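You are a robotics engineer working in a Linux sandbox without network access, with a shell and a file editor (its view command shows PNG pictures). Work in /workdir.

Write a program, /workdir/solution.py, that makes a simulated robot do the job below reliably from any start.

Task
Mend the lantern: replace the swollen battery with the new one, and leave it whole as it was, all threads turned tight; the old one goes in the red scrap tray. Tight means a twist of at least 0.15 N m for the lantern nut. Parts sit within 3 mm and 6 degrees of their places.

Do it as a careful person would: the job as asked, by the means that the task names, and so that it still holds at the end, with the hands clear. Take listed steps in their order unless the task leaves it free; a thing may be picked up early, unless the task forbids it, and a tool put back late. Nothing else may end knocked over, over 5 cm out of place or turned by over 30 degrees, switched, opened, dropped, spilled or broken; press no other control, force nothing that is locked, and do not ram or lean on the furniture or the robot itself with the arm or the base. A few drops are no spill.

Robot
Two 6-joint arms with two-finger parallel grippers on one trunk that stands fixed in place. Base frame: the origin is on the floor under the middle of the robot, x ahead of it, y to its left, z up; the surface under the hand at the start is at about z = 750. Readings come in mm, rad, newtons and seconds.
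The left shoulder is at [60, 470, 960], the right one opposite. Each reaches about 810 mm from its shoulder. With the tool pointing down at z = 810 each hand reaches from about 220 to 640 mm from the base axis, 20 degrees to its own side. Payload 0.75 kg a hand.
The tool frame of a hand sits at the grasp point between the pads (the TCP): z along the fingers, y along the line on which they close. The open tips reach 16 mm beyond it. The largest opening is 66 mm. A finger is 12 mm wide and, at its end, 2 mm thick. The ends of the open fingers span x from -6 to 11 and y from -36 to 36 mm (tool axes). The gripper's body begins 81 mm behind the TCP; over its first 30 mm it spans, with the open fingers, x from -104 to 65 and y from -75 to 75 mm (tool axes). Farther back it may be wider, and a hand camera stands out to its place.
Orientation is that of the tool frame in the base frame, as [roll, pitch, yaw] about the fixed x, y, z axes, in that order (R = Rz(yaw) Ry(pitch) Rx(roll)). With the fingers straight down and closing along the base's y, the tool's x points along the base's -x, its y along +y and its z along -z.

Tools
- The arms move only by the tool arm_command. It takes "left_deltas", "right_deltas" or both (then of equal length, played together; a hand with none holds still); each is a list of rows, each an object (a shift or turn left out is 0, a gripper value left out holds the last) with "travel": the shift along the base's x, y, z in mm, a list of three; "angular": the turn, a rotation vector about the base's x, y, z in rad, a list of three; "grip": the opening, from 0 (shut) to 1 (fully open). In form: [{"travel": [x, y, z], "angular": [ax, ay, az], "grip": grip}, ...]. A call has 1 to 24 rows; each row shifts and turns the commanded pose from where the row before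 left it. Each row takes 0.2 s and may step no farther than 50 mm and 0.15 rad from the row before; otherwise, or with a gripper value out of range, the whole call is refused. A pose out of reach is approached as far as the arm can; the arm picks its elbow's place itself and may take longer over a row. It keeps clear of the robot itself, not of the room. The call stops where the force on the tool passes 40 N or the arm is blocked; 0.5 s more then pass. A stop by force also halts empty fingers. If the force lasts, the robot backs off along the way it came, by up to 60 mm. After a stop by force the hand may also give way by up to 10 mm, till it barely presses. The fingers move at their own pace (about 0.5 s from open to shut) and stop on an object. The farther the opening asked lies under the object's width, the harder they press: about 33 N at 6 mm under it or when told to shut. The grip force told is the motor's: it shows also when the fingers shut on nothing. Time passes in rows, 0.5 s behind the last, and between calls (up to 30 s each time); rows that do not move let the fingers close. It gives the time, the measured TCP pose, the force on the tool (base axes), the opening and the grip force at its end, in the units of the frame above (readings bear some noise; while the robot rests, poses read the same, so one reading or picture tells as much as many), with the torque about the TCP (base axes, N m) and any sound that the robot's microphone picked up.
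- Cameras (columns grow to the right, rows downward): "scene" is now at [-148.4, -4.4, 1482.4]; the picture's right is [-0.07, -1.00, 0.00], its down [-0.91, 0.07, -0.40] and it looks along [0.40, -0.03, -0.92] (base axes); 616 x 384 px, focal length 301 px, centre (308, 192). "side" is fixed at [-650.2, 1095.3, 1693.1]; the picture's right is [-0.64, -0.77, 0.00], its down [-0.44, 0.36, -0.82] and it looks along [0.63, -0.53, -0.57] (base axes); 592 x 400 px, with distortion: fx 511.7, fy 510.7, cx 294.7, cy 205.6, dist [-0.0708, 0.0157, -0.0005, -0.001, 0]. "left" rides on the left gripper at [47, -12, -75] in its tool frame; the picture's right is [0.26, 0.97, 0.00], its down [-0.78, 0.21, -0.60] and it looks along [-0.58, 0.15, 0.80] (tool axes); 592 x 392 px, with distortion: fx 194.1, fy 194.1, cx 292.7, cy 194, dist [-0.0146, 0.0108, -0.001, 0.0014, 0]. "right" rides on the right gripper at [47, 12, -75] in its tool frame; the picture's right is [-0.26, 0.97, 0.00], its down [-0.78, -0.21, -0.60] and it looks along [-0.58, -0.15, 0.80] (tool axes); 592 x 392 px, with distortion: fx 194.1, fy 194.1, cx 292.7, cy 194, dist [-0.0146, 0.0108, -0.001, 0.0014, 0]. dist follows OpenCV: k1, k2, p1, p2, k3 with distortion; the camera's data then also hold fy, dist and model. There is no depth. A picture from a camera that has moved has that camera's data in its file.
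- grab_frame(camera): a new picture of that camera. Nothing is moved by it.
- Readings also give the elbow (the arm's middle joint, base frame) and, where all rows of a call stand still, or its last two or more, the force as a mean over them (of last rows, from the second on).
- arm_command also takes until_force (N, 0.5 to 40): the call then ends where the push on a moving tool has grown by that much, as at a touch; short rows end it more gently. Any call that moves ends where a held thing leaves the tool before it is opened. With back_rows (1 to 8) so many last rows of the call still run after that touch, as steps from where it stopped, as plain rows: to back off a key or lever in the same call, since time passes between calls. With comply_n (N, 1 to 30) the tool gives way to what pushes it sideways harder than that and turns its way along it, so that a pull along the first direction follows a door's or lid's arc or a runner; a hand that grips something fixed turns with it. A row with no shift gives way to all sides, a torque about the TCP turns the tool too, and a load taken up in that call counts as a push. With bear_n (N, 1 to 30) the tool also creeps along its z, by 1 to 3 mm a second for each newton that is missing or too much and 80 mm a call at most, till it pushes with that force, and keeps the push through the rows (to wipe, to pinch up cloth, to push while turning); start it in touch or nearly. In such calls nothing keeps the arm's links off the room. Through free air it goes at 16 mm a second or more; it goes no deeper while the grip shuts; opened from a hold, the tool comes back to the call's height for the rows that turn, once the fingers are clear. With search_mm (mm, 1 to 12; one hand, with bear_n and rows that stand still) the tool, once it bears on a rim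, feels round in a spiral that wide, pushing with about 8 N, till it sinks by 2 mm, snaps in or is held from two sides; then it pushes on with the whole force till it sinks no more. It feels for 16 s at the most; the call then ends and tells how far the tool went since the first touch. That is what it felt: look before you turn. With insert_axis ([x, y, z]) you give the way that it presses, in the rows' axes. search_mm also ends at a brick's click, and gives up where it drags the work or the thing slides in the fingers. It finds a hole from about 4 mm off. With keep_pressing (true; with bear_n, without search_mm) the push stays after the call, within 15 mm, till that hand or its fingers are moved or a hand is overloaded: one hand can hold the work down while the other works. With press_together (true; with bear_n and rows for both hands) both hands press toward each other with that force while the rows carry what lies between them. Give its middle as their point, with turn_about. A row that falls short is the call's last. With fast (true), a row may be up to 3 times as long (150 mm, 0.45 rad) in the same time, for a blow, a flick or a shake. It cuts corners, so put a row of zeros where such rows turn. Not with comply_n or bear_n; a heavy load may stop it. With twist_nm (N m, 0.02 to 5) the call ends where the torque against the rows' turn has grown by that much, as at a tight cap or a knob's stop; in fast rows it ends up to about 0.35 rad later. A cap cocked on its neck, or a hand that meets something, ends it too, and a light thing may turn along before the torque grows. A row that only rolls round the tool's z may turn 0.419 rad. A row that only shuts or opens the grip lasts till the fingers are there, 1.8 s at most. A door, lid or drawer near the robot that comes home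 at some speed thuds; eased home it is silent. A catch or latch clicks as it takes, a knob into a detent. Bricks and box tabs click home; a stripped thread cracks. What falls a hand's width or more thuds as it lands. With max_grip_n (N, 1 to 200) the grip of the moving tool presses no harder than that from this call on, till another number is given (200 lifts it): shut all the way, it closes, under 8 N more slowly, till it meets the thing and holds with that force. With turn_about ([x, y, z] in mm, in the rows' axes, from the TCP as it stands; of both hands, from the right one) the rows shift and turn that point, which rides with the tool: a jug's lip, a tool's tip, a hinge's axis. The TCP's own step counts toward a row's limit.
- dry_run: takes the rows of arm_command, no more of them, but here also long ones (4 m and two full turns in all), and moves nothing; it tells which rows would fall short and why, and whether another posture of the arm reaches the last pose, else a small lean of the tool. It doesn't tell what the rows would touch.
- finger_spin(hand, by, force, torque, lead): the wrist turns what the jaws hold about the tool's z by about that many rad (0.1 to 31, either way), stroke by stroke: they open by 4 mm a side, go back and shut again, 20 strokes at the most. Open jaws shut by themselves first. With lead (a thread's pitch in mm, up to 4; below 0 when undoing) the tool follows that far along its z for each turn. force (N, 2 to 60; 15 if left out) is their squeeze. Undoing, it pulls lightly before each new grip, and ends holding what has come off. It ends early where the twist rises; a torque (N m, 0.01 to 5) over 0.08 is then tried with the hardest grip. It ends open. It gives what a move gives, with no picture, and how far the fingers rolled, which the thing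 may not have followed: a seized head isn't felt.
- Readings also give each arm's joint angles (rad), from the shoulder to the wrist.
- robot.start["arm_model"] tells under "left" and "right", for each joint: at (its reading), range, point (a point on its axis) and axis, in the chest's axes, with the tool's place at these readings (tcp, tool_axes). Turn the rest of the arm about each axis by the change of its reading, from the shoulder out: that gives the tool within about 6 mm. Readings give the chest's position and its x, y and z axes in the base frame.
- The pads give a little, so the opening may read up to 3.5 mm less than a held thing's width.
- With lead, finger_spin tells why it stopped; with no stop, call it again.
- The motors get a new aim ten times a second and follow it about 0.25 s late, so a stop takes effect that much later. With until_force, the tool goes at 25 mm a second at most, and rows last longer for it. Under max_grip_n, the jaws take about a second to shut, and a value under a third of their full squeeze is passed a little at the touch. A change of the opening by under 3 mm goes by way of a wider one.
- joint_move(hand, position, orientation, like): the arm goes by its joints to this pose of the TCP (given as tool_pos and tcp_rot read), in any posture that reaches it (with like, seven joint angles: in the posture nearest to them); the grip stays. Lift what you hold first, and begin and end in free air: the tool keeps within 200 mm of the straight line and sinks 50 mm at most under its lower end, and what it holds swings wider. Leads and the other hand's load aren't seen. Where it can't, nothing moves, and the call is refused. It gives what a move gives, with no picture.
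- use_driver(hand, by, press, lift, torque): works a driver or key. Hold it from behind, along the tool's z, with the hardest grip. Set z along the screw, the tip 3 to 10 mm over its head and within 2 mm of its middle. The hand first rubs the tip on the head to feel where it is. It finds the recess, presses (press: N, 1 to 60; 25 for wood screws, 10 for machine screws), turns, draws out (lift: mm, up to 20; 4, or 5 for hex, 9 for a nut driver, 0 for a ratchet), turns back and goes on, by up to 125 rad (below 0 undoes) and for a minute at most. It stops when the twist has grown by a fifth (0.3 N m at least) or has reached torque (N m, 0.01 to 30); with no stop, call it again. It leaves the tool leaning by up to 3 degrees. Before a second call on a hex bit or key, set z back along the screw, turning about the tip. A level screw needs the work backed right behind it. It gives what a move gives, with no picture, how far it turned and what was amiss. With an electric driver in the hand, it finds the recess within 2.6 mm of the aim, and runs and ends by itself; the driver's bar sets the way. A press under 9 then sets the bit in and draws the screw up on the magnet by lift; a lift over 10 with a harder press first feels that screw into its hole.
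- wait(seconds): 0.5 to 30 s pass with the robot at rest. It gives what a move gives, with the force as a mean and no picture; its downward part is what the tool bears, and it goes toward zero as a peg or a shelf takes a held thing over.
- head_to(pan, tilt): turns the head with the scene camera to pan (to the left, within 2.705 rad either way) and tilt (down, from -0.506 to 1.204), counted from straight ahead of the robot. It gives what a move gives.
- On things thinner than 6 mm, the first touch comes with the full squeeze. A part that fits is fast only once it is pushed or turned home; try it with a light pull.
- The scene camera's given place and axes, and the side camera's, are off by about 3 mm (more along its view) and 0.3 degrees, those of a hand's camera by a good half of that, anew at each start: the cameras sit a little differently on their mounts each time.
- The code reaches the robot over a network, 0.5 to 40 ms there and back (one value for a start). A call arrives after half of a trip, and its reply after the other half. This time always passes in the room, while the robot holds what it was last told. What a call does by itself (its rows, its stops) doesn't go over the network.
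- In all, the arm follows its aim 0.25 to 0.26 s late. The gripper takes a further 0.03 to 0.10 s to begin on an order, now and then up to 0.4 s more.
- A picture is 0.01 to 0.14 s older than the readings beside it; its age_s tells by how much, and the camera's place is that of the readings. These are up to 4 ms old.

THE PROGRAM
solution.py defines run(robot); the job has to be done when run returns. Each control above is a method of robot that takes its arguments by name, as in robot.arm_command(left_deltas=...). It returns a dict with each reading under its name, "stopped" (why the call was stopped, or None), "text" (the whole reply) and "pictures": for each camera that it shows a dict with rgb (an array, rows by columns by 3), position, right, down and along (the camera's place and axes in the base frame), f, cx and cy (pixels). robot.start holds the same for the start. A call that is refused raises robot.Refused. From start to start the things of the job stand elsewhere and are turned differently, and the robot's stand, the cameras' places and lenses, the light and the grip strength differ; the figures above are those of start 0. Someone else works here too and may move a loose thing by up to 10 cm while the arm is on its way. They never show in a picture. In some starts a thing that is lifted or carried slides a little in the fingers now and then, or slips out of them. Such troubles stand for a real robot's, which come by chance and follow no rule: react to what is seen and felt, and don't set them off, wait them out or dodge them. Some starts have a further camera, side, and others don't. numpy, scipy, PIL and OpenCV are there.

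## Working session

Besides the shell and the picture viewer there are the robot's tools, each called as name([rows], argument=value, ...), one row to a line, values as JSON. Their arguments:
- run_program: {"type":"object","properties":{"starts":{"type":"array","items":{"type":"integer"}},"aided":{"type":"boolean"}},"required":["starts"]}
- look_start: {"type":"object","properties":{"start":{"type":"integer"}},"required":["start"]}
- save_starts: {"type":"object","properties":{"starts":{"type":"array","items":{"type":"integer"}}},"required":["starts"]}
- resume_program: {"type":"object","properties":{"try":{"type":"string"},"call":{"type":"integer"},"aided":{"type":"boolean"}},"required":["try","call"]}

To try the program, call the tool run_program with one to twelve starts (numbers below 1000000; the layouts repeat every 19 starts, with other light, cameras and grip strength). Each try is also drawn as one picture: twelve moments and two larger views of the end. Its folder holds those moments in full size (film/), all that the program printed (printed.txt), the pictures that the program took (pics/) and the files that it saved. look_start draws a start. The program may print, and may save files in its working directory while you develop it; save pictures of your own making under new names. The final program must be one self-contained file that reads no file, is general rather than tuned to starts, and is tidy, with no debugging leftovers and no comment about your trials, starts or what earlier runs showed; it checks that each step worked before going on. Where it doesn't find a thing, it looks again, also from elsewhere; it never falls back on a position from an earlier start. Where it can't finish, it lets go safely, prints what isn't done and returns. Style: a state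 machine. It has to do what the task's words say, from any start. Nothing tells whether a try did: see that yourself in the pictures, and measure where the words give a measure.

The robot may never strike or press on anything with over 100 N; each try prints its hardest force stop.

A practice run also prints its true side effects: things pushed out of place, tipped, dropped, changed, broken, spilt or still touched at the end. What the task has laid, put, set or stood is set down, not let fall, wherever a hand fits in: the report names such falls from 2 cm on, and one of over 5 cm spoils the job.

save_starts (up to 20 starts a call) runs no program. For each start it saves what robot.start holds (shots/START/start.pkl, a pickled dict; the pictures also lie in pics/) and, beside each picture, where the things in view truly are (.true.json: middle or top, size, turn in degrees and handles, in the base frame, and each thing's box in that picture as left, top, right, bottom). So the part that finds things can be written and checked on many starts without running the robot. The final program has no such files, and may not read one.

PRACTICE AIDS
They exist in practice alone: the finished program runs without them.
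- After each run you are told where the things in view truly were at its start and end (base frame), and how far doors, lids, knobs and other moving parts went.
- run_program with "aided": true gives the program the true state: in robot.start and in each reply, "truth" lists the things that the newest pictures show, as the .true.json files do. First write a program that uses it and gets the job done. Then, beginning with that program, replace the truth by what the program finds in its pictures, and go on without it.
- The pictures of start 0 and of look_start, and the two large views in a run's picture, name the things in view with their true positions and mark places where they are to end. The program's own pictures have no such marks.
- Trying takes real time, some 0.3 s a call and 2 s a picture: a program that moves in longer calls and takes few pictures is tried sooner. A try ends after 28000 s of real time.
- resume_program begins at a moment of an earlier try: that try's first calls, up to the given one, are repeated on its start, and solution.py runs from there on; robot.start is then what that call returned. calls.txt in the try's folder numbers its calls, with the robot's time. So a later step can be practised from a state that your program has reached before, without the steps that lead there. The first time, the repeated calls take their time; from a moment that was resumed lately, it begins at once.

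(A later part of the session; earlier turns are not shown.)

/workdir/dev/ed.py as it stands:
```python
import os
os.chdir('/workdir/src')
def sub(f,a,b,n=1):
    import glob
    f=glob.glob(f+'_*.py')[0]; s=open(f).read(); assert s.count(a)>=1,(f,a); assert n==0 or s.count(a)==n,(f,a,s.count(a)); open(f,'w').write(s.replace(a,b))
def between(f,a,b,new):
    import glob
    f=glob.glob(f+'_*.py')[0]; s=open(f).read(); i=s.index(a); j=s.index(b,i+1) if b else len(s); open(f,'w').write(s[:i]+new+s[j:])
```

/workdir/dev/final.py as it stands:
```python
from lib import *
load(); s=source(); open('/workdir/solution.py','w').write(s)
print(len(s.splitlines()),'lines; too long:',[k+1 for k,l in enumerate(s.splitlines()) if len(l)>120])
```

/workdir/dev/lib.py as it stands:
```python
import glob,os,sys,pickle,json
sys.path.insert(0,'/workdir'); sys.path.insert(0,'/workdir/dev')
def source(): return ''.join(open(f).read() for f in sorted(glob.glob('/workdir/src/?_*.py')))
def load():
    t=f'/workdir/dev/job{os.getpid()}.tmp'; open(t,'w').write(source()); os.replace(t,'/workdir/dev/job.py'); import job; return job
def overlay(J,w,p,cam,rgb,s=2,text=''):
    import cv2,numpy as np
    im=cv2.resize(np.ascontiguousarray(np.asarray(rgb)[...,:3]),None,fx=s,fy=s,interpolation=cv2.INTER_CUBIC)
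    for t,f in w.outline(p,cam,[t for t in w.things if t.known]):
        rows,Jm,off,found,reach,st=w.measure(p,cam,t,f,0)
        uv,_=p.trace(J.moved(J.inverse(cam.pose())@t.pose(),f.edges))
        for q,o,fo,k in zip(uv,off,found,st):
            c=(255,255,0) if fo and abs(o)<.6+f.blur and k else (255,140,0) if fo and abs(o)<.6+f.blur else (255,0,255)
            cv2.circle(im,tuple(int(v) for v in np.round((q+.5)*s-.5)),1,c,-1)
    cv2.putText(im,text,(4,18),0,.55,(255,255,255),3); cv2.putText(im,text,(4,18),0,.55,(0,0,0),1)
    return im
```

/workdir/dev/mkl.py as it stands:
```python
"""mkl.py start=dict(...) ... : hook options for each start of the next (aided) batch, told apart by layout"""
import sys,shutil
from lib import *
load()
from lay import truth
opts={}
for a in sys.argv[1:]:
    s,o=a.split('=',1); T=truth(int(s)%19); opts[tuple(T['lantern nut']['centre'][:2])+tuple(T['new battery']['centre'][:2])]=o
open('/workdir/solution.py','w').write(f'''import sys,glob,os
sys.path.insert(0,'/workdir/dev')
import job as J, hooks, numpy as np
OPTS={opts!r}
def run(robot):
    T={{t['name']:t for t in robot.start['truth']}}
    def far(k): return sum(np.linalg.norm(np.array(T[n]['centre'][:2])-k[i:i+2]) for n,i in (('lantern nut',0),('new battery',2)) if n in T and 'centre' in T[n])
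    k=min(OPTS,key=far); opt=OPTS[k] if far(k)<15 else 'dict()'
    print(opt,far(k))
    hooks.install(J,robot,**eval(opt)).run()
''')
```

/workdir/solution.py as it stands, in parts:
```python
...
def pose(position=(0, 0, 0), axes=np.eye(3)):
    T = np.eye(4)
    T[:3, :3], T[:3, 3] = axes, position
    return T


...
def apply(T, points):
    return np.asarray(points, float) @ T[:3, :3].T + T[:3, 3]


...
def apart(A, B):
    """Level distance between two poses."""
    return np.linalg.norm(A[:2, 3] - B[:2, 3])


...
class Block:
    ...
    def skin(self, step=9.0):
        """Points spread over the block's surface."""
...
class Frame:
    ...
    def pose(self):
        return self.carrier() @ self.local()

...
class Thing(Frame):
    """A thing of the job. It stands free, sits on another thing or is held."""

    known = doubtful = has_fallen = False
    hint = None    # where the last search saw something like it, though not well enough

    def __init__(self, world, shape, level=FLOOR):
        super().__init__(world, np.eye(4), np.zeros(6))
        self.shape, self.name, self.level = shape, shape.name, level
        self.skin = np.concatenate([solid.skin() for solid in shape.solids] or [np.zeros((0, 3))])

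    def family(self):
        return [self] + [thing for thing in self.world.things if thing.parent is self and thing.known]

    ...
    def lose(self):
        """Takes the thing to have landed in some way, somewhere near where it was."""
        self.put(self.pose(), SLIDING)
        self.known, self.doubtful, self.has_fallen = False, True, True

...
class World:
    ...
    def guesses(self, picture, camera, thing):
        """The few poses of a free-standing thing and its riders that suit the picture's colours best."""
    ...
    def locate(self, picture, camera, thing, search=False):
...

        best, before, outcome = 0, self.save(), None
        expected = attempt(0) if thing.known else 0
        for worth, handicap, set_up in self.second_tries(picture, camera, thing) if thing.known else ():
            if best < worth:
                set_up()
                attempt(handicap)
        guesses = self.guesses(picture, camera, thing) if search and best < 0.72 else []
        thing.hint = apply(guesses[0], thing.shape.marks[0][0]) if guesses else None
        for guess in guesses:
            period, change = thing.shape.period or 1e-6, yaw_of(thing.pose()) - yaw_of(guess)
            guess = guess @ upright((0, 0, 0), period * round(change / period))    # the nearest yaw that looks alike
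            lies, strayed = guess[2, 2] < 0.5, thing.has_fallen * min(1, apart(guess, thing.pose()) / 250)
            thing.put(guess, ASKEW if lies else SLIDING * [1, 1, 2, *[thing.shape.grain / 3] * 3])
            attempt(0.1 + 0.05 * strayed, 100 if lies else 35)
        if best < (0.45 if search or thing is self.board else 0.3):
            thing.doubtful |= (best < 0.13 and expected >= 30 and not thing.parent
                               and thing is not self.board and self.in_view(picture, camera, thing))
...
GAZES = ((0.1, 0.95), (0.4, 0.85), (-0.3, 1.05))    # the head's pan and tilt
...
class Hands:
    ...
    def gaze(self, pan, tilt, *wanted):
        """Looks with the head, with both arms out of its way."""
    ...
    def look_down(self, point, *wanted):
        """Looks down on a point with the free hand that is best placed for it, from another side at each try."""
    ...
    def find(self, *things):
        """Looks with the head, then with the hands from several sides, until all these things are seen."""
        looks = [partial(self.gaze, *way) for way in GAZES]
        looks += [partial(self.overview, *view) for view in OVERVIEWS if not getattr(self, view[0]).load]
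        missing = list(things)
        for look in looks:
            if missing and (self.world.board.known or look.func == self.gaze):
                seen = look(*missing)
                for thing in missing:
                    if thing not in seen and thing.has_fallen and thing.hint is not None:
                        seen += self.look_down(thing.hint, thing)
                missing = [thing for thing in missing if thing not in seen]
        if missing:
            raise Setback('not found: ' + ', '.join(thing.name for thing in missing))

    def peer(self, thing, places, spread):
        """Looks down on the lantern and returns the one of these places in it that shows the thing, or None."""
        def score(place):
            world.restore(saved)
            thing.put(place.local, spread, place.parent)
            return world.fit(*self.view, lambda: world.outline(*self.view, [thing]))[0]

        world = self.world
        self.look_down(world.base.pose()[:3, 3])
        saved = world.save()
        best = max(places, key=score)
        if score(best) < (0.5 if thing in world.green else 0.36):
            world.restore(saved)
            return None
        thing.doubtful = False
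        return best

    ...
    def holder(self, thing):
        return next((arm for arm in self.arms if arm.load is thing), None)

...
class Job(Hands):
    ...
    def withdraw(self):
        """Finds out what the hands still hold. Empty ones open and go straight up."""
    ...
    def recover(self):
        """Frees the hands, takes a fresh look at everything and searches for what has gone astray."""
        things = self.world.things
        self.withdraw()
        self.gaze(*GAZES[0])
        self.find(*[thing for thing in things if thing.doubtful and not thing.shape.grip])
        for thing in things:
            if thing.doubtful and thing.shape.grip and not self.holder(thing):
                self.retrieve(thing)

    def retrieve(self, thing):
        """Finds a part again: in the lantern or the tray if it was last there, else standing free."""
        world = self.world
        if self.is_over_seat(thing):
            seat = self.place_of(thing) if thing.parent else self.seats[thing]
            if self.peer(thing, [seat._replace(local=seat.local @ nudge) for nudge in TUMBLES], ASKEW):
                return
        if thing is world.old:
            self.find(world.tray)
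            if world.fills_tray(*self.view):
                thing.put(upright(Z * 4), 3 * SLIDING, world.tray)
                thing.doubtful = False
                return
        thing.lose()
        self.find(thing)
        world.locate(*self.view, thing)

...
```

View /workdir/v/a.png

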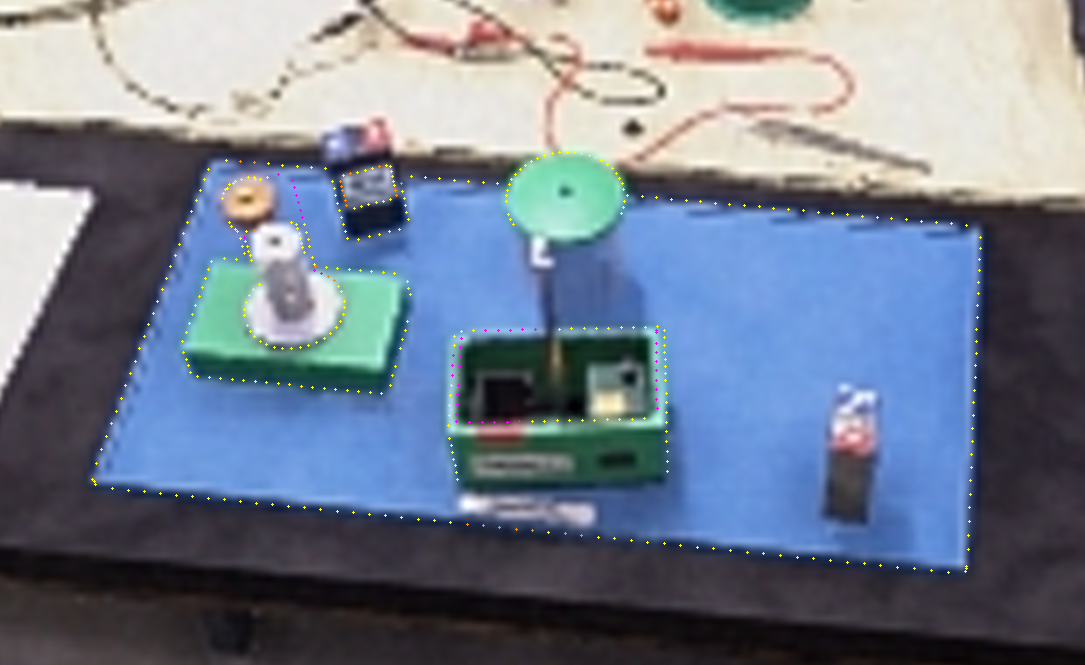

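```bash
cd /workdir/dev; python - <<'E'
from ed import *
sub('d',"    hint = None    # where the last search saw something like it, though not well enough\n","    hints = ()    # where the last search saw something like it\n")
sub('d',"        thing.hint = apply(guesses[0], thing.shape.marks[0][0]) if guesses else None\n","        thing.hints = guesses\n")
between('g',"                for thing in missing:\n                    if thing not in seen and thing.has_fallen","        if missing:\n",
"""                missing = [thing for thing in missing
                           if not (self.confirm(thing) if thing.has_fallen else thing in seen)]
""")
sub('g','''    def peer(self, thing, places, spread):''','''    def confirm(self, thing):
        """Looks down on the places where a lost thing seems to be. From afar, other things may line up to its shape."""
        tried = []
        for T in [*[thing.pose()] * thing.known, *thing.hints]:
            if len(tried) < 3 and all(apart(T, P) > 80 for P in tried):
                tried.append(T)
                if thing in self.look_down(apply(T, thing.skin.mean(0)), thing):
                    return True
                thing.lose()
        return False

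    def peer(self, thing, places, spread):''')
between('h',"        things = self.world.things\n        self.withdraw()","    def retrieve(self",
'''        things = self.world.things
        self.withdraw()
        lasting = [thing for thing in things if thing.doubtful and self.planner.slack > 2]    # the head can't clear these
        self.gaze(*GAZES[0])
        self.find(*[thing for thing in things if thing.doubtful and not thing.shape.grip])
        for thing in things:
            if (thing.doubtful or thing in lasting) and thing.shape.grip and not self.holder(thing):
                self.retrieve(thing)

''')
E
grep -n "hint" /workdir/src/*.py; python final.py; sed -n '/def find(self, \*things)/,/def peer/p' /workdir/solution.py; cat lay.py | head -30
```

```text
/workdir/src/d_world.py:54:    hints = ()    # where the last search saw something like it
/workdir/src/d_world.py:334:        thing.hints = guesses
/workdir/src/g_hands.py:108:        for T in [*[thing.pose()] * thing.known, *thing.hints]:
1928 lines; too long: [1883]
    def find(self, *things):
        """Looks with the head, then with the hands from several sides, until all these things are seen."""
        looks = [partial(self.gaze, *way) for way in GAZES]
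        looks += [partial(self.overview, *view) for view in OVERVIEWS if not getattr(self, view[0]).load]
        missing = list(things)
        for look in looks:
            if missing and (self.world.board.known or look.func == self.gaze):
                seen = look(*missing)
                missing = [thing for thing in missing
                           if not (self.confirm(thing) if thing.has_fallen else thing in seen)]
        if missing:
            raise Setback('not found: ' + ', '.join(thing.name for thing in missing))

    def confirm(self, thing):
        """Looks down on the places where a lost thing seems to be. From afar, other things may line up to its shape."""
        tried = []
        for T in [*[thing.pose()] * thing.known, *thing.hints]:
            if len(tried) < 3 and all(apart(T, P) > 80 for P in tried):
                tried.append(T)
                if thing in self.look_down(apply(T, thing.skin.mean(0)), thing):
                    return True
                thing.lose()
        return False

    def peer(self, thing, places, spread):
import pickle,numpy as np,json,glob
def truth(s):
    T={}
    for f in glob.glob(f'/workdir/shots/{s}/pics/*.true.json'):
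        j=json.load(open(f)); j=j if isinstance(j,list) else j.get('things',j)
        for t in j: T[t['name']]=t
    return T
if __name__=='__main__':
  for s in range(19):
    T=truth(s)
    g=lambda n:tuple(int(v) for v in(*T[n]['centre'][:2],T[n]['yaw'])) if n in T else None
    r=lambda n,sy: int(np.hypot(T[n]['centre'][0]-60,T[n]['centre'][1]-sy)) if n in T else -1
    print(s,'B',g('blue repair board'),'L',g('lantern nut'),T['lantern nut']['centre'][2],r('lantern nut',470),r('lantern nut',-470),'N',g('new battery'),r('new battery',470),r('new battery',-470),'T',g('red scrap tray'),r('red scrap tray',-470),'F',g('lantern leaflet'))
```

```bash
cd /workdir/dev; python - <<'E'
from ed import *
sub('h','''        """Frees the hands, takes a fresh look at everything and searches for what has gone astray."""
        things = self.world.things
        self.withdraw()
        lasting = [thing for thing in things if thing.doubtful and self.planner.slack > 2]    # the head can't clear these
''','''        """Frees the hands, takes a fresh look at everything and searches for what has gone astray.

        After several setbacks in one state, a look with the head is no longer enough to clear a doubt.
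        """
        things = self.world.things
        self.withdraw()
        lasting = [thing for thing in things if thing.doubtful and self.planner.slack > 2]
''')
E
python final.py; python mkl.py "311=dict(limit=1000,drops=dict(old=[None,(-8,0)]))" "53=dict(limit=1000,drops=dict(old=[(200,0,30,.55)]))" "190=dict(limit=1000,drops=dict(new=[(200,0,30,.55)]))" "191=dict(limit=1000,drops=dict(nut=[(200,0,90,0)]),moves=dict(fit_deck=[('deck',-40,50,.3)]))" "193=dict(limit=1000,drops=dict(deck=[None,(20,5)]),moves=dict(start_nut=[('nut',30,-60,0)]))" "194=dict(limit=1000,moves=dict(fit_globe=[('globe',-30,-50,0)],fit_new_battery=[('new',-40,-50,.4)]))" "195=dict(limit=1000,drops=dict(new=[(10,3)],nut=[None,(30,8)]))" "196=dict(limit=1000,drops=dict(old=[None,(200,0,30,.55)],globe=[None,(5,0)]))"; cat ../solution.py | head -20
```

```text
1931 lines; too long: []
import sys,glob,os
sys.path.insert(0,'/workdir/dev')
import job as J, hooks, numpy as np
OPTS={(367.0, 134.0, 497.0, 258.0): 'dict(limit=1000,drops=dict(old=[None,(-8,0)]))', (358.0, 118.0, 333.0, -15.0): 'dict(limit=1000,drops=dict(old=[(200,0,30,.55)]))', (275.0, 182.0, 277.0, 13.0): 'dict(limit=1000,drops=dict(new=[(200,0,30,.55)]))', (310.0, 66.0, 395.0, 107.0): "dict(limit=1000,drops=dict(nut=[(200,0,90,0)]),moves=dict(fit_deck=[('deck',-40,50,.3)]))", (496.0, 166.0, 511.0, 54.0): "dict(limit=1000,drops=dict(deck=[None,(20,5)]),moves=dict(start_nut=[('nut',30,-60,0)]))", (331.0, 60.0, 335.0, -122.0): "dict(limit=1000,moves=dict(fit_globe=[('globe',-30,-50,0)],fit_new_battery=[('new',-40,-50,.4)]))", (303.0, 188.0, 385.0, 80.0): 'dict(limit=1000,drops=dict(new=[(10,3)],nut=[None,(30,8)]))', (336.0, 30.0, 458.0, 102.0): 'dict(limit=1000,drops=dict(old=[None,(200,0,30,.55)],globe=[None,(5,0)]))'}
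def run(robot):
    T={t['name']:t for t in robot.start['truth']}
    def far(k): return sum(np.linalg.norm(np.array(T[n]['centre'][:2])-k[i:i+2]) for n,i in (('lantern nut',0),('new battery',2)) if n in T and 'centre' in T[n])
    k=min(OPTS,key=far); opt=OPTS[k] if far(k)<15 else 'dict()'
    print(opt,far(k))
    hooks.install(J,robot,**eval(opt)).run()
```

run_program(starts=[311,53,190,191,193,194,195,196], aided=true)

```text
start 311: the program ran to its end; ended at 786 s after 573 calls; force stops 0; side effects: none; picture: runs/035_start311/film.png
truly, at the start (base frame, mm): lantern base middle [366.0, 134.0, 830.0], turned -82.0 degrees; new battery middle [497.0, 258.0, 788.0], turned 24.0 degrees; lantern deck middle [367.0, 134.0, 845.0], turned -82.0 degrees; lantern globe middle [367.0, 134.0, 864.0], turned -82.0 degrees; lantern nut middle [367.0, 134.0, 906.0], turned -82.0 degrees; red scrap tray inside top [475.0, -197.0, 754.0], turned -82.0 degrees; blue repair board middle [419.0, 146.0, 754.0], turned -90.0 degrees; red scrap tray middle [475.0, -197.0, 765.0], turned -82.0 degrees; tweezers middle [579.0, 22.0, 755.0], turned 76.0 degrees; tweezer leaf middle [581.0, 9.0, 754.0], turned to -0.0 degrees (shut 0.0, open 4.0); driver chip middle [583.0, 130.0, 751.0], turned -50.0 degrees
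truly, at the end (base frame, mm): lantern base middle [363.0, 142.0, 830.0], turned -86.0 degrees; new battery middle [363.0, 168.0, 793.0], turned -86.0 degrees; lantern deck middle [365.0, 142.0, 845.0], turned -86.0 degrees; lantern globe middle [365.0, 141.0, 864.0], turned -86.0 degrees; lantern nut middle [364.0, 142.0, 906.0], turned 127.0 degrees; swollen battery middle [477.0, -196.0, 786.0], turned -150.0 degrees; red scrap tray inside top [475.0, -197.0, 754.0], turned -82.0 degrees; lantern leaflet middle [413.0, 630.0, 883.0], turned -93.0 degrees; short stand iron plug middle [587.0, -530.0, 801.0], turned 90.0 degrees; iron strip switch middle [586.0, -475.0, 781.0], turned to -12.0 degrees (shut -12.0, open 12.0); spring stand iron plug middle [587.0, -590.0, 801.0], turned 90.0 degrees; red scrap tray middle [475.0, -197.0, 765.0], turned -82.0 degrees
truly, parts that move: tweezer leaf turns from 0 (shut) to 4 (open) degrees: -0 at the start, -0 to -0 on the way, -0 at the end; iron strip switch turns from -12 (shut) to 12 (open) degrees: -12 at the start, -12 to -12 on the way, -12 at the end; pump release button slides from 0 (shut) to 3 (open) mm: -0 at the start, -0 to -0 on the way, -0 at the end
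dict(limit=1000,drops=dict(old=[None,(-8,0)])) 0.0
remove_deck: the left arm did not get there: stopped in row 15 (left hand): the held thing left the tool; the commanded pose is now the measured one
scrap_old_battery: practice drop
The nut is on by 6.4 turns and tight with 0.33 N m.
The lantern is mended.

start 53: the program ran to its end; ended at 3653 s after 998 calls; force stops 0; side effects: ln swollen was dropped, not set down; picture: runs/035_start53/film.png
truly, at the start (base frame, mm): lantern base middle [357.0, 118.0, 830.0], turned -75.0 degrees; new battery middle [333.0, -15.0, 788.0], turned -118.0 degrees; lantern deck middle [358.0, 118.0, 845.0], turned -75.0 degrees; lantern globe middle [358.0, 118.0, 864.0], turned -75.0 degrees; lantern nut middle [358.0, 118.0, 906.0], turned -75.0 degrees; red scrap tray inside top [447.0, -163.0, 754.0], turned -85.0 degrees; blue repair board middle [366.0, 152.0, 754.0], turned -90.0 degrees; red scrap tray middle [447.0, -163.0, 765.0], turned -85.0 degrees; red tester clip middle [584.0, 252.0, 755.0], turned -98.0 degrees; black tester clip middle [596.0, 310.0, 755.0], turned -56.0 degrees; red probe plug middle [595.0, 224.0, 754.0], turned -98.0 degrees; black probe lead middle [596.0, 219.0, 754.0]; driver chip middle [533.0, 130.0, 751.0], turned -50.0 degrees; black probe plug middle [624.0, 298.0, 754.0], turned -56.0 degrees; faulty led board middle [637.0, 212.0, 778.0], turned -104.0 degrees; red probe lead middle [555.0, 112.0, 753.0]
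truly, at the end (base frame, mm): lantern base middle [356.0, 122.0, 830.0], turned -75.0 degrees; new battery middle [333.0, -15.0, 788.0], turned -118.0 degrees; lantern deck middle [366.0, 270.0, 795.0], turned -90.0 degrees; lantern globe middle [404.0, 23.0, 790.0], turned -135.0 degrees; lantern nut middle [446.0, 222.0, 764.0], turned 39.0 degrees; swollen battery middle [303.0, -9.0, 773.0], turned -16.0 degrees; red scrap tray inside top [447.0, -163.0, 754.0], turned -85.0 degrees; lantern leaflet middle [363.0, 643.0, 883.0], turned -93.0 degrees; short stand iron plug middle [537.0, -530.0, 801.0], turned 90.0 degrees; iron strip switch middle [536.0, -475.0, 781.0], turned to -12.0 degrees (shut -12.0, open 12.0); spring stand iron plug middle [537.0, -590.0, 801.0], turned 90.0 degrees; black crocodile clip middle [523.0, 561.0, 754.0], turned 176.0 degrees; blue repair board middle [366.0, 152.0, 754.0], turned -90.0 degrees
truly, parts that move: iron strip switch turns from -12 (shut) to 12 (open) degrees: -12 at the start, -12 to -12 on the way, -12 at the end; tweezer leaf turns from 0 (shut) to 4 (open) degrees: -0 at the start, -0 to -0 on the way, -0 at the end; pump release button slides from 0 (shut) to 3 (open) mm: -0 at the start, -0 to -0 on the way, -0 at the end
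dict(limit=1000,drops=dict(old=[(200,0,30,.55)])) 0.0
scrap_old_battery: practice drop
scrap_old_battery: not found: swollen battery
scrap_old_battery: not found: swollen battery
scrap_old_battery: not found: swollen battery
scrap_old_battery: not found: swollen battery
scrap_old_battery: not found: swollen battery
scrap_old_battery: not found: swollen battery
scrap_old_battery: not found: swollen battery
Not done: scrap old battery, and all that follows it.

start 190: the program ran to its end; ended at 1504 s after 1000 calls; force stops 0; side effects: none; picture: runs/035_start190/film.png
truly, at the start (base frame, mm): lantern base middle [274.0, 182.0, 830.0], turned -94.0 degrees; new battery middle [277.0, 13.0, 788.0], turned -97.0 degrees; lantern deck middle [275.0, 182.0, 845.0], turned -94.0 degrees; lantern globe middle [275.0, 182.0, 864.0], turned -94.0 degrees; lantern nut middle [275.0, 182.0, 906.0], turned -94.0 degrees; red scrap tray inside top [335.0, -127.0, 754.0], turned -68.0 degrees; short stand iron plug middle [487.0, -480.0, 801.0], turned 90.0 degrees; spring stand iron plug middle [487.0, -540.0, 801.0], turned 90.0 degrees; iron strip switch middle [486.0, -425.0, 781.0], turned to -12.0 degrees (shut -12.0, open 12.0); spring stand iron cord middle [621.0, -448.0, 780.0]; short stand iron cord middle [631.0, -463.0, 771.0]; worn green sponge middle [618.0, -362.0, 780.0]; flux brush middle [641.0, -489.0, 770.0], turned -85.0 degrees; spare led board middle [670.0, -401.0, 793.0], turned -93.0 degrees; bottle cap middle [716.0, -292.0, 913.0], turned -90.0 degrees; spare bulb diffuser middle [695.0, -480.0, 783.0], turned -90.0 degrees
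truly, at the end (base frame, mm): lantern base middle [264.0, 198.0, 830.0], turned -94.0 degrees; new battery middle [267.0, 224.0, 793.0], turned -94.0 degrees; lantern deck middle [265.0, 198.0, 845.0], turned -94.0 degrees; lantern globe middle [265.0, 198.0, 864.0], turned -95.0 degrees; lantern nut middle [265.0, 198.0, 906.0], turned 35.0 degrees; swollen battery middle [327.0, -151.0, 765.0], turned 18.0 degrees; red scrap tray inside top [336.0, -131.0, 754.0], turned -67.0 degrees; short stand iron plug middle [487.0, -480.0, 801.0], turned 90.0 degrees; blue repair board middle [322.0, 194.0, 754.0], turned -90.0 degrees; spring stand iron plug middle [487.0, -540.0, 801.0], turned 90.0 degrees; iron strip switch middle [486.0, -425.0, 781.0], turned to -12.0 degrees (shut -12.0, open 12.0); driver chip middle [483.0, 180.0, 751.0], turned -50.0 degrees; red probe lead middle [505.0, 162.0, 753.0]; red tester clip middle [534.0, 302.0, 755.0], turned -98.0 degrees; black probe lead middle [546.0, 269.0, 754.0]; red probe plug middle [545.0, 274.0, 754.0], turned -98.0 degrees
truly, parts that move: iron strip switch turns from -12 (shut) to 12 (open) degrees: -12 at the start, -12 to -12 on the way, -12 at the end; tweezer leaf turns from 0 (shut) to 4 (open) degrees: -0 at the start, -0 to -0 on the way, -0 at the end; pump release button slides from 0 (shut) to 3 (open) mm: -0 at the start, -0 to -0 on the way, -0 at the end
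dict(limit=1000,drops=dict(new=[(200,0,30,.55)])) 0.0
fit_new_battery: practice drop
fit_new_battery: no arm can bring the new battery to a free spot
fit_new_battery: no arm can bring the new battery to a free spot
The nut is on by 6.6 turns and tight with 0.30 N m.
inspect: not found: scrap tray
inspect: not found: scrap tray
inspect: not found: scrap tray
inspect: not found: scrap tray
inspect: not found: scrap tray
inspect: not found: scrap tray

start 191: the program ran to its end; ended at 689 s after 480 calls; force stops 0; side effects: none; picture: runs/035_start191/film.png
truly, at the start (base frame, mm): lantern base middle [310.0, 65.0, 830.0], turned -45.0 degrees; new battery middle [395.0, 107.0, 788.0], turned 89.0 degrees; lantern deck middle [310.0, 66.0, 845.0], turned -45.0 degrees; lantern globe middle [310.0, 66.0, 864.0], turned -45.0 degrees; lantern nut middle [310.0, 66.0, 906.0], turned -45.0 degrees; red scrap tray inside top [365.0, -304.0, 754.0], turned -86.0 degrees; blue repair board middle [326.0, 54.0, 754.0], turned -87.0 degrees; tweezers middle [479.0, -78.0, 755.0], turned 76.0 degrees; red scrap tray middle [365.0, -304.0, 765.0], turned -86.0 degrees; tweezer leaf middle [481.0, -91.0, 754.0], turned to -0.0 degrees (shut 0.0, open 4.0); red tester clip middle [534.0, 152.0, 755.0], turned -98.0 degrees; red probe lead middle [505.0, 12.0, 753.0]; black tester clip middle [546.0, 209.0, 755.0], turned -56.0 degrees; red probe plug middle [545.0, 124.0, 754.0], turned -98.0 degrees; lantern leaflet middle [319.0, 501.0, 883.0], turned -92.0 degrees; black probe lead middle [546.0, 119.0, 754.0]
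truly, at the end (base frame, mm): lantern base middle [307.0, 69.0, 830.0], turned -45.0 degrees; new battery middle [289.0, 88.0, 793.0], turned -45.0 degrees; lantern deck middle [308.0, 70.0, 845.0], turned -45.0 degrees; lantern globe middle [308.0, 69.0, 864.0], turned -45.0 degrees; lantern nut middle [276.0, -10.0, 764.0], turned 139.0 degrees; swollen battery middle [377.0, -301.0, 786.0], turned -153.0 degrees; red scrap tray inside top [365.0, -304.0, 754.0], turned -86.0 degrees; lantern leaflet middle [319.0, 501.0, 883.0], turned -92.0 degrees; red scrap tray middle [365.0, -304.0, 765.0], turned -86.0 degrees; black crocodile clip middle [473.0, 461.0, 754.0], turned 176.0 degrees; iron strip switch middle [486.0, -575.0, 781.0], turned to -12.0 degrees (shut -12.0, open 12.0); green hook clip middle [489.0, 505.0, 753.0], turned 99.0 degrees; short stand iron plug middle [487.0, -630.0, 801.0], turned 90.0 degrees; yellow hook clip middle [501.0, 507.0, 753.0], turned 96.0 degrees; red hook clip middle [515.0, 496.0, 753.0], turned 103.0 degrees; usb lead socket middle [527.0, 524.0, 754.0], turned 95.0 degrees
truly, parts that move: tweezer leaf turns from 0 (shut) to 4 (open) degrees: -0 at the start, -0 to -0 on the way, -0 at the end; iron strip switch turns from -12 (shut) to 12 (open) degrees: -12 at the start, -12 to -12 on the way, -12 at the end; pump release button slides from 0 (shut) to 3 (open) mm: -0 at the start, -0 to -0 on the way, -0 at the end
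dict(limit=1000,drops=dict(nut=[(200,0,90,0)]),moves=dict(fit_deck=[('deck',-40,50,.3)])) 0.0
unscrew_nut: practice drop
fit_deck: no arm can bring the lantern deck to a free spot
start_nut: no arm can bring the lantern nut to a free spot
start_nut: no arm can bring the lantern nut to a free spot
start_nut: no arm can bring the lantern nut to a free spot
start_nut: no arm can bring the lantern nut to a free spot
start_nut: no arm can bring the lantern nut to a free spot
start_nut: no arm can bring the lantern nut to a free spot
start_nut: no arm can bring the lantern nut to a free spot
start_nut: no arm can bring the lantern nut to a free spot
Not done: start nut, and all that follows it.

start 193: the program ran to its end; ended at 856 s after 634 calls; force stops 0; side effects: none; picture: runs/035_start193/film.png
truly, at the start (base frame, mm): lantern base middle [495.0, 166.0, 830.0], turned -85.0 degrees; new battery middle [512.0, 54.0, 788.0], turned -35.0 degrees; lantern deck middle [496.0, 166.0, 845.0], turned -85.0 degrees; lantern globe middle [496.0, 166.0, 864.0], turned -85.0 degrees; lantern nut middle [496.0, 166.0, 906.0], turned -85.0 degrees; red scrap tray inside top [464.0, -284.0, 754.0], turned -66.0 degrees; blue repair board middle [452.0, 48.0, 754.0], turned -90.0 degrees; red scrap tray middle [464.0, -284.0, 765.0], turned -66.0 degrees; tweezers middle [629.0, -78.0, 755.0], turned 76.0 degrees
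truly, at the end (base frame, mm): lantern base middle [489.0, 166.0, 830.0], turned -93.0 degrees; new battery middle [491.0, 191.0, 793.0], turned -93.0 degrees; lantern deck middle [490.0, 165.0, 845.0], turned -93.0 degrees; lantern globe middle [491.0, 166.0, 864.0], turned -94.0 degrees; lantern nut middle [490.0, 166.0, 906.0], turned 108.0 degrees; swollen battery middle [469.0, -282.0, 786.0], turned 24.0 degrees; red scrap tray inside top [464.0, -284.0, 754.0], turned -66.0 degrees; lantern leaflet middle [449.0, 533.0, 883.0], turned -89.0 degrees; red scrap tray middle [464.0, -284.0, 765.0], turned -66.0 degrees
truly, parts that move: tweezer leaf turns from 0 (shut) to 4 (open) degrees: -0 at the start, -0 to -0 on the way, -0 at the end; iron strip switch turns from -12 (shut) to 12 (open) degrees: -12 at the start, -12 to -12 on the way, -12 at the end; pump release button slides from 0 (shut) to 3 (open) mm: -0 at the start, -0 to -0 on the way, -0 at the end
dict(limit=1000,drops=dict(deck=[None,(20,5)]),moves=dict(start_nut=[('nut',30,-60,0)])) 1.0
fit_deck: practice drop
start_nut: the lantern nut has moved
The nut is on by 6.3 turns and tight with 0.27 N m.
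The lantern is mended.

start 194: the program ran to its end; ended at 907 s after 643 calls; force stops 0; side effects: none; picture: runs/035_start194/film.png
truly, at the start (base frame, mm): lantern base middle [330.0, 60.0, 830.0], turned -65.0 degrees; new battery middle [335.0, -122.0, 788.0], turned 84.0 degrees; lantern deck middle [331.0, 60.0, 845.0], turned -65.0 degrees; lantern globe middle [331.0, 60.0, 864.0], turned -65.0 degrees; lantern nut middle [331.0, 60.0, 906.0], turned -65.0 degrees; red scrap tray inside top [370.0, -286.0, 754.0], turned -109.0 degrees; blue repair board middle [360.0, 34.0, 754.0], turned -88.0 degrees; red scrap tray middle [370.0, -286.0, 765.0], turned -109.0 degrees; tweezers middle [529.0, -78.0, 755.0], turned 76.0 degrees; tweezer leaf middle [531.0, -91.0, 754.0], turned to -0.0 degrees (shut 0.0, open 4.0); driver chip middle [533.0, 30.0, 751.0], turned -50.0 degrees; red probe lead middle [555.0, 12.0, 753.0]; red tester clip middle [584.0, 152.0, 755.0], turned -98.0 degrees; black probe lead middle [596.0, 119.0, 754.0]; red probe plug middle [595.0, 124.0, 754.0], turned -98.0 degrees; black tester clip middle [596.0, 210.0, 755.0], turned -56.0 degrees
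truly, at the end (base frame, mm): lantern base middle [321.0, 67.0, 830.0], turned -71.0 degrees; new battery middle [314.0, 92.0, 793.0], turned -71.0 degrees; lantern deck middle [322.0, 68.0, 845.0], turned -71.0 degrees; lantern globe middle [322.0, 68.0, 864.0], turned -71.0 degrees; lantern nut middle [322.0, 67.0, 906.0], turned 143.0 degrees; swollen battery middle [374.0, -284.0, 786.0], turned -153.0 degrees; red scrap tray inside top [370.0, -286.0, 754.0], turned -109.0 degrees; lantern leaflet middle [370.0, 550.0, 883.0], turned -92.0 degrees; red scrap tray middle [370.0, -286.0, 765.0], turned -109.0 degrees; black crocodile clip middle [523.0, 461.0, 754.0], turned 176.0 degrees; iron strip switch middle [536.0, -575.0, 781.0], turned to -12.0 degrees (shut -12.0, open 12.0); short stand iron plug middle [537.0, -630.0, 801.0], turned 90.0 degrees; green hook clip middle [539.0, 505.0, 753.0], turned 99.0 degrees; yellow hook clip middle [551.0, 507.0, 753.0], turned 96.0 degrees; red hook clip middle [565.0, 496.0, 753.0], turned 103.0 degrees
truly, parts that move: tweezer leaf turns from 0 (shut) to 4 (open) degrees: -0 at the start, -0 to -0 on the way, -0 at the end; iron strip switch turns from -12 (shut) to 12 (open) degrees: -12 at the start, -12 to -12 on the way, -12 at the end; pump release button slides from 0 (shut) to 3 (open) mm: -0 at the start, -0 to -0 on the way, -0 at the end
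dict(limit=1000,moves=dict(fit_globe=[('globe',-30,-50,0)],fit_new_battery=[('new',-40,-50,.4)])) 0.0
fit_new_battery: the new battery has moved
fit_deck: the left arm did not get there: stopped in row 9 (left hand): the held thing left the tool; the commanded pose is now the measured one
fit_globe: no arm can bring the lantern globe to a free spot
The nut is on by 6.3 turns and tight with 0.27 N m.
The lantern is mended.

start 195: the program ran to its end; ended at 943 s after 662 calls; force stops 0; side effects: none; picture: runs/035_start195/film.png
truly, at the start (base frame, mm): lantern base middle [302.0, 188.0, 830.0], turned -40.0 degrees; new battery middle [385.0, 80.0, 788.0], turned 71.0 degrees; lantern deck middle [303.0, 188.0, 845.0], turned -40.0 degrees; lantern globe middle [303.0, 188.0, 864.0], turned -40.0 degrees; lantern nut middle [303.0, 188.0, 906.0], turned -40.0 degrees; red scrap tray inside top [325.0, -214.0, 754.0], turned -62.0 degrees; blue repair board middle [321.0, 101.0, 754.0], turned -93.0 degrees; tweezers middle [479.0, -28.0, 755.0], turned 76.0 degrees; lantern leaflet middle [328.0, 583.0, 883.0], turned -92.0 degrees; tweezer leaf middle [481.0, -41.0, 754.0], turned to -0.0 degrees (shut 0.0, open 4.0); red scrap tray middle [325.0, -214.0, 765.0], turned -62.0 degrees; driver chip middle [483.0, 80.0, 751.0], turned -50.0 degrees; red probe lead middle [505.0, 62.0, 753.0]; black crocodile clip middle [473.0, 511.0, 754.0], turned 176.0 degrees; black tester clip middle [546.0, 259.0, 755.0], turned -56.0 degrees; green hook clip lead middle [571.0, 400.0, 752.0]
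truly, at the end (base frame, mm): lantern base middle [304.0, 191.0, 830.0], turned -37.0 degrees; new battery middle [284.0, 207.0, 793.0], turned -37.0 degrees; lantern deck middle [305.0, 191.0, 845.0], turned -37.0 degrees; lantern globe middle [306.0, 192.0, 864.0], turned -36.0 degrees; lantern nut middle [305.0, 192.0, 906.0], turned 174.0 degrees; swollen battery middle [332.0, -212.0, 786.0], turned -130.0 degrees; red scrap tray inside top [326.0, -214.0, 754.0], turned -62.0 degrees; lantern leaflet middle [328.0, 583.0, 883.0], turned -92.0 degrees; short stand iron plug middle [487.0, -580.0, 801.0], turned 90.0 degrees; iron strip switch middle [486.0, -525.0, 781.0], turned to -12.0 degrees (shut -12.0, open 12.0); black crocodile clip middle [473.0, 511.0, 754.0], turned 176.0 degrees; red scrap tray middle [326.0, -214.0, 765.0], turned -62.0 degrees; spring stand iron plug middle [487.0, -640.0, 801.0], turned 90.0 degrees; green hook clip middle [489.0, 555.0, 753.0], turned 99.0 degrees; yellow hook clip middle [501.0, 557.0, 753.0], turned 96.0 degrees; red hook clip middle [515.0, 546.0, 753.0], turned 103.0 degrees
truly, parts that move: tweezer leaf turns from 0 (shut) to 4 (open) degrees: -0 at the start, -0 to -0 on the way, -0 at the end; iron strip switch turns from -12 (shut) to 12 (open) degrees: -12 at the start, -12 to -12 on the way, -12 at the end; pump release button slides from 0 (shut) to 3 (open) mm: -0 at the start, -0 to -0 on the way, -0 at the end
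dict(limit=1000,drops=dict(new=[(10,3)],nut=[None,(30,8)])) 0.0
fit_new_battery: practice drop
start_nut: practice drop
The nut is on by 6.3 turns and tight with 0.22 N m.
The lantern is mended.

start 196: the program ran to its end; ended at 957 s after 659 calls; force stops 0; side effects: none; picture: runs/035_start196/film.png
truly, at the start (base frame, mm): lantern base middle [335.0, 29.0, 830.0], turned -81.0 degrees; new battery middle [458.0, 102.0, 788.0], turned -54.0 degrees; lantern deck middle [336.0, 30.0, 845.0], turned -81.0 degrees; lantern globe middle [336.0, 30.0, 864.0], turned -81.0 degrees; lantern nut middle [336.0, 30.0, 906.0], turned -81.0 degrees; red scrap tray inside top [442.0, -274.0, 754.0], turned -91.0 degrees; red scrap tray middle [442.0, -274.0, 765.0], turned -91.0 degrees; blue repair board middle [380.0, 50.0, 754.0], turned -90.0 degrees; tweezers middle [529.0, -78.0, 755.0], turned 76.0 degrees; tweezer leaf middle [531.0, -91.0, 754.0], turned to -0.0 degrees (shut 0.0, open 4.0); driver chip middle [533.0, 30.0, 751.0], turned -50.0 degrees; red probe lead middle [555.0, 12.0, 753.0]; empty bulb housing middle [600.0, -322.0, 769.0], turned 71.0 degrees; red test probe middle [594.0, -4.0, 755.0], turned 97.0 degrees
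truly, at the end (base frame, mm): lantern base middle [330.0, 48.0, 830.0], turned -85.0 degrees; new battery middle [329.0, 74.0, 793.0], turned -85.0 degrees; lantern deck middle [330.0, 49.0, 845.0], turned -85.0 degrees; lantern globe middle [330.0, 49.0, 864.0], turned -86.0 degrees; lantern nut middle [331.0, 48.0, 906.0], turned 52.0 degrees; swollen battery middle [448.0, -272.0, 765.0], turned 85.0 degrees; red scrap tray inside top [443.0, -274.0, 754.0], turned -91.0 degrees; lantern leaflet middle [359.0, 506.0, 883.0], turned -89.0 degrees; red scrap tray middle [443.0, -274.0, 765.0], turned -91.0 degrees; black crocodile clip middle [523.0, 461.0, 754.0], turned 176.0 degrees; iron strip switch middle [536.0, -575.0, 781.0], turned to -12.0 degrees (shut -12.0, open 12.0); short stand iron plug middle [537.0, -630.0, 801.0], turned 90.0 degrees; green hook clip middle [539.0, 505.0, 753.0], turned 99.0 degrees; yellow hook clip middle [551.0, 507.0, 753.0], turned 96.0 degrees; red hook clip middle [565.0, 496.0, 753.0], turned 103.0 degrees; bulb diffuser middle [545.0, 612.0, 768.0], turned -90.0 degrees
truly, parts that move: tweezer leaf turns from 0 (shut) to 4 (open) degrees: -0 at the start, -0 to -0 on the way, -0 at the end; iron strip switch turns from -12 (shut) to 12 (open) degrees: -12 at the start, -12 to -12 on the way, -12 at the end
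dict(limit=1000,drops=dict(old=[None,(200,0,30,.55)],globe=[None,(5,0)])) 0.0
scrap_old_battery: practice drop
fit_globe: practice drop
The nut is on by 6.7 turns and tight with 0.21 N m.
The lantern is mended.
```

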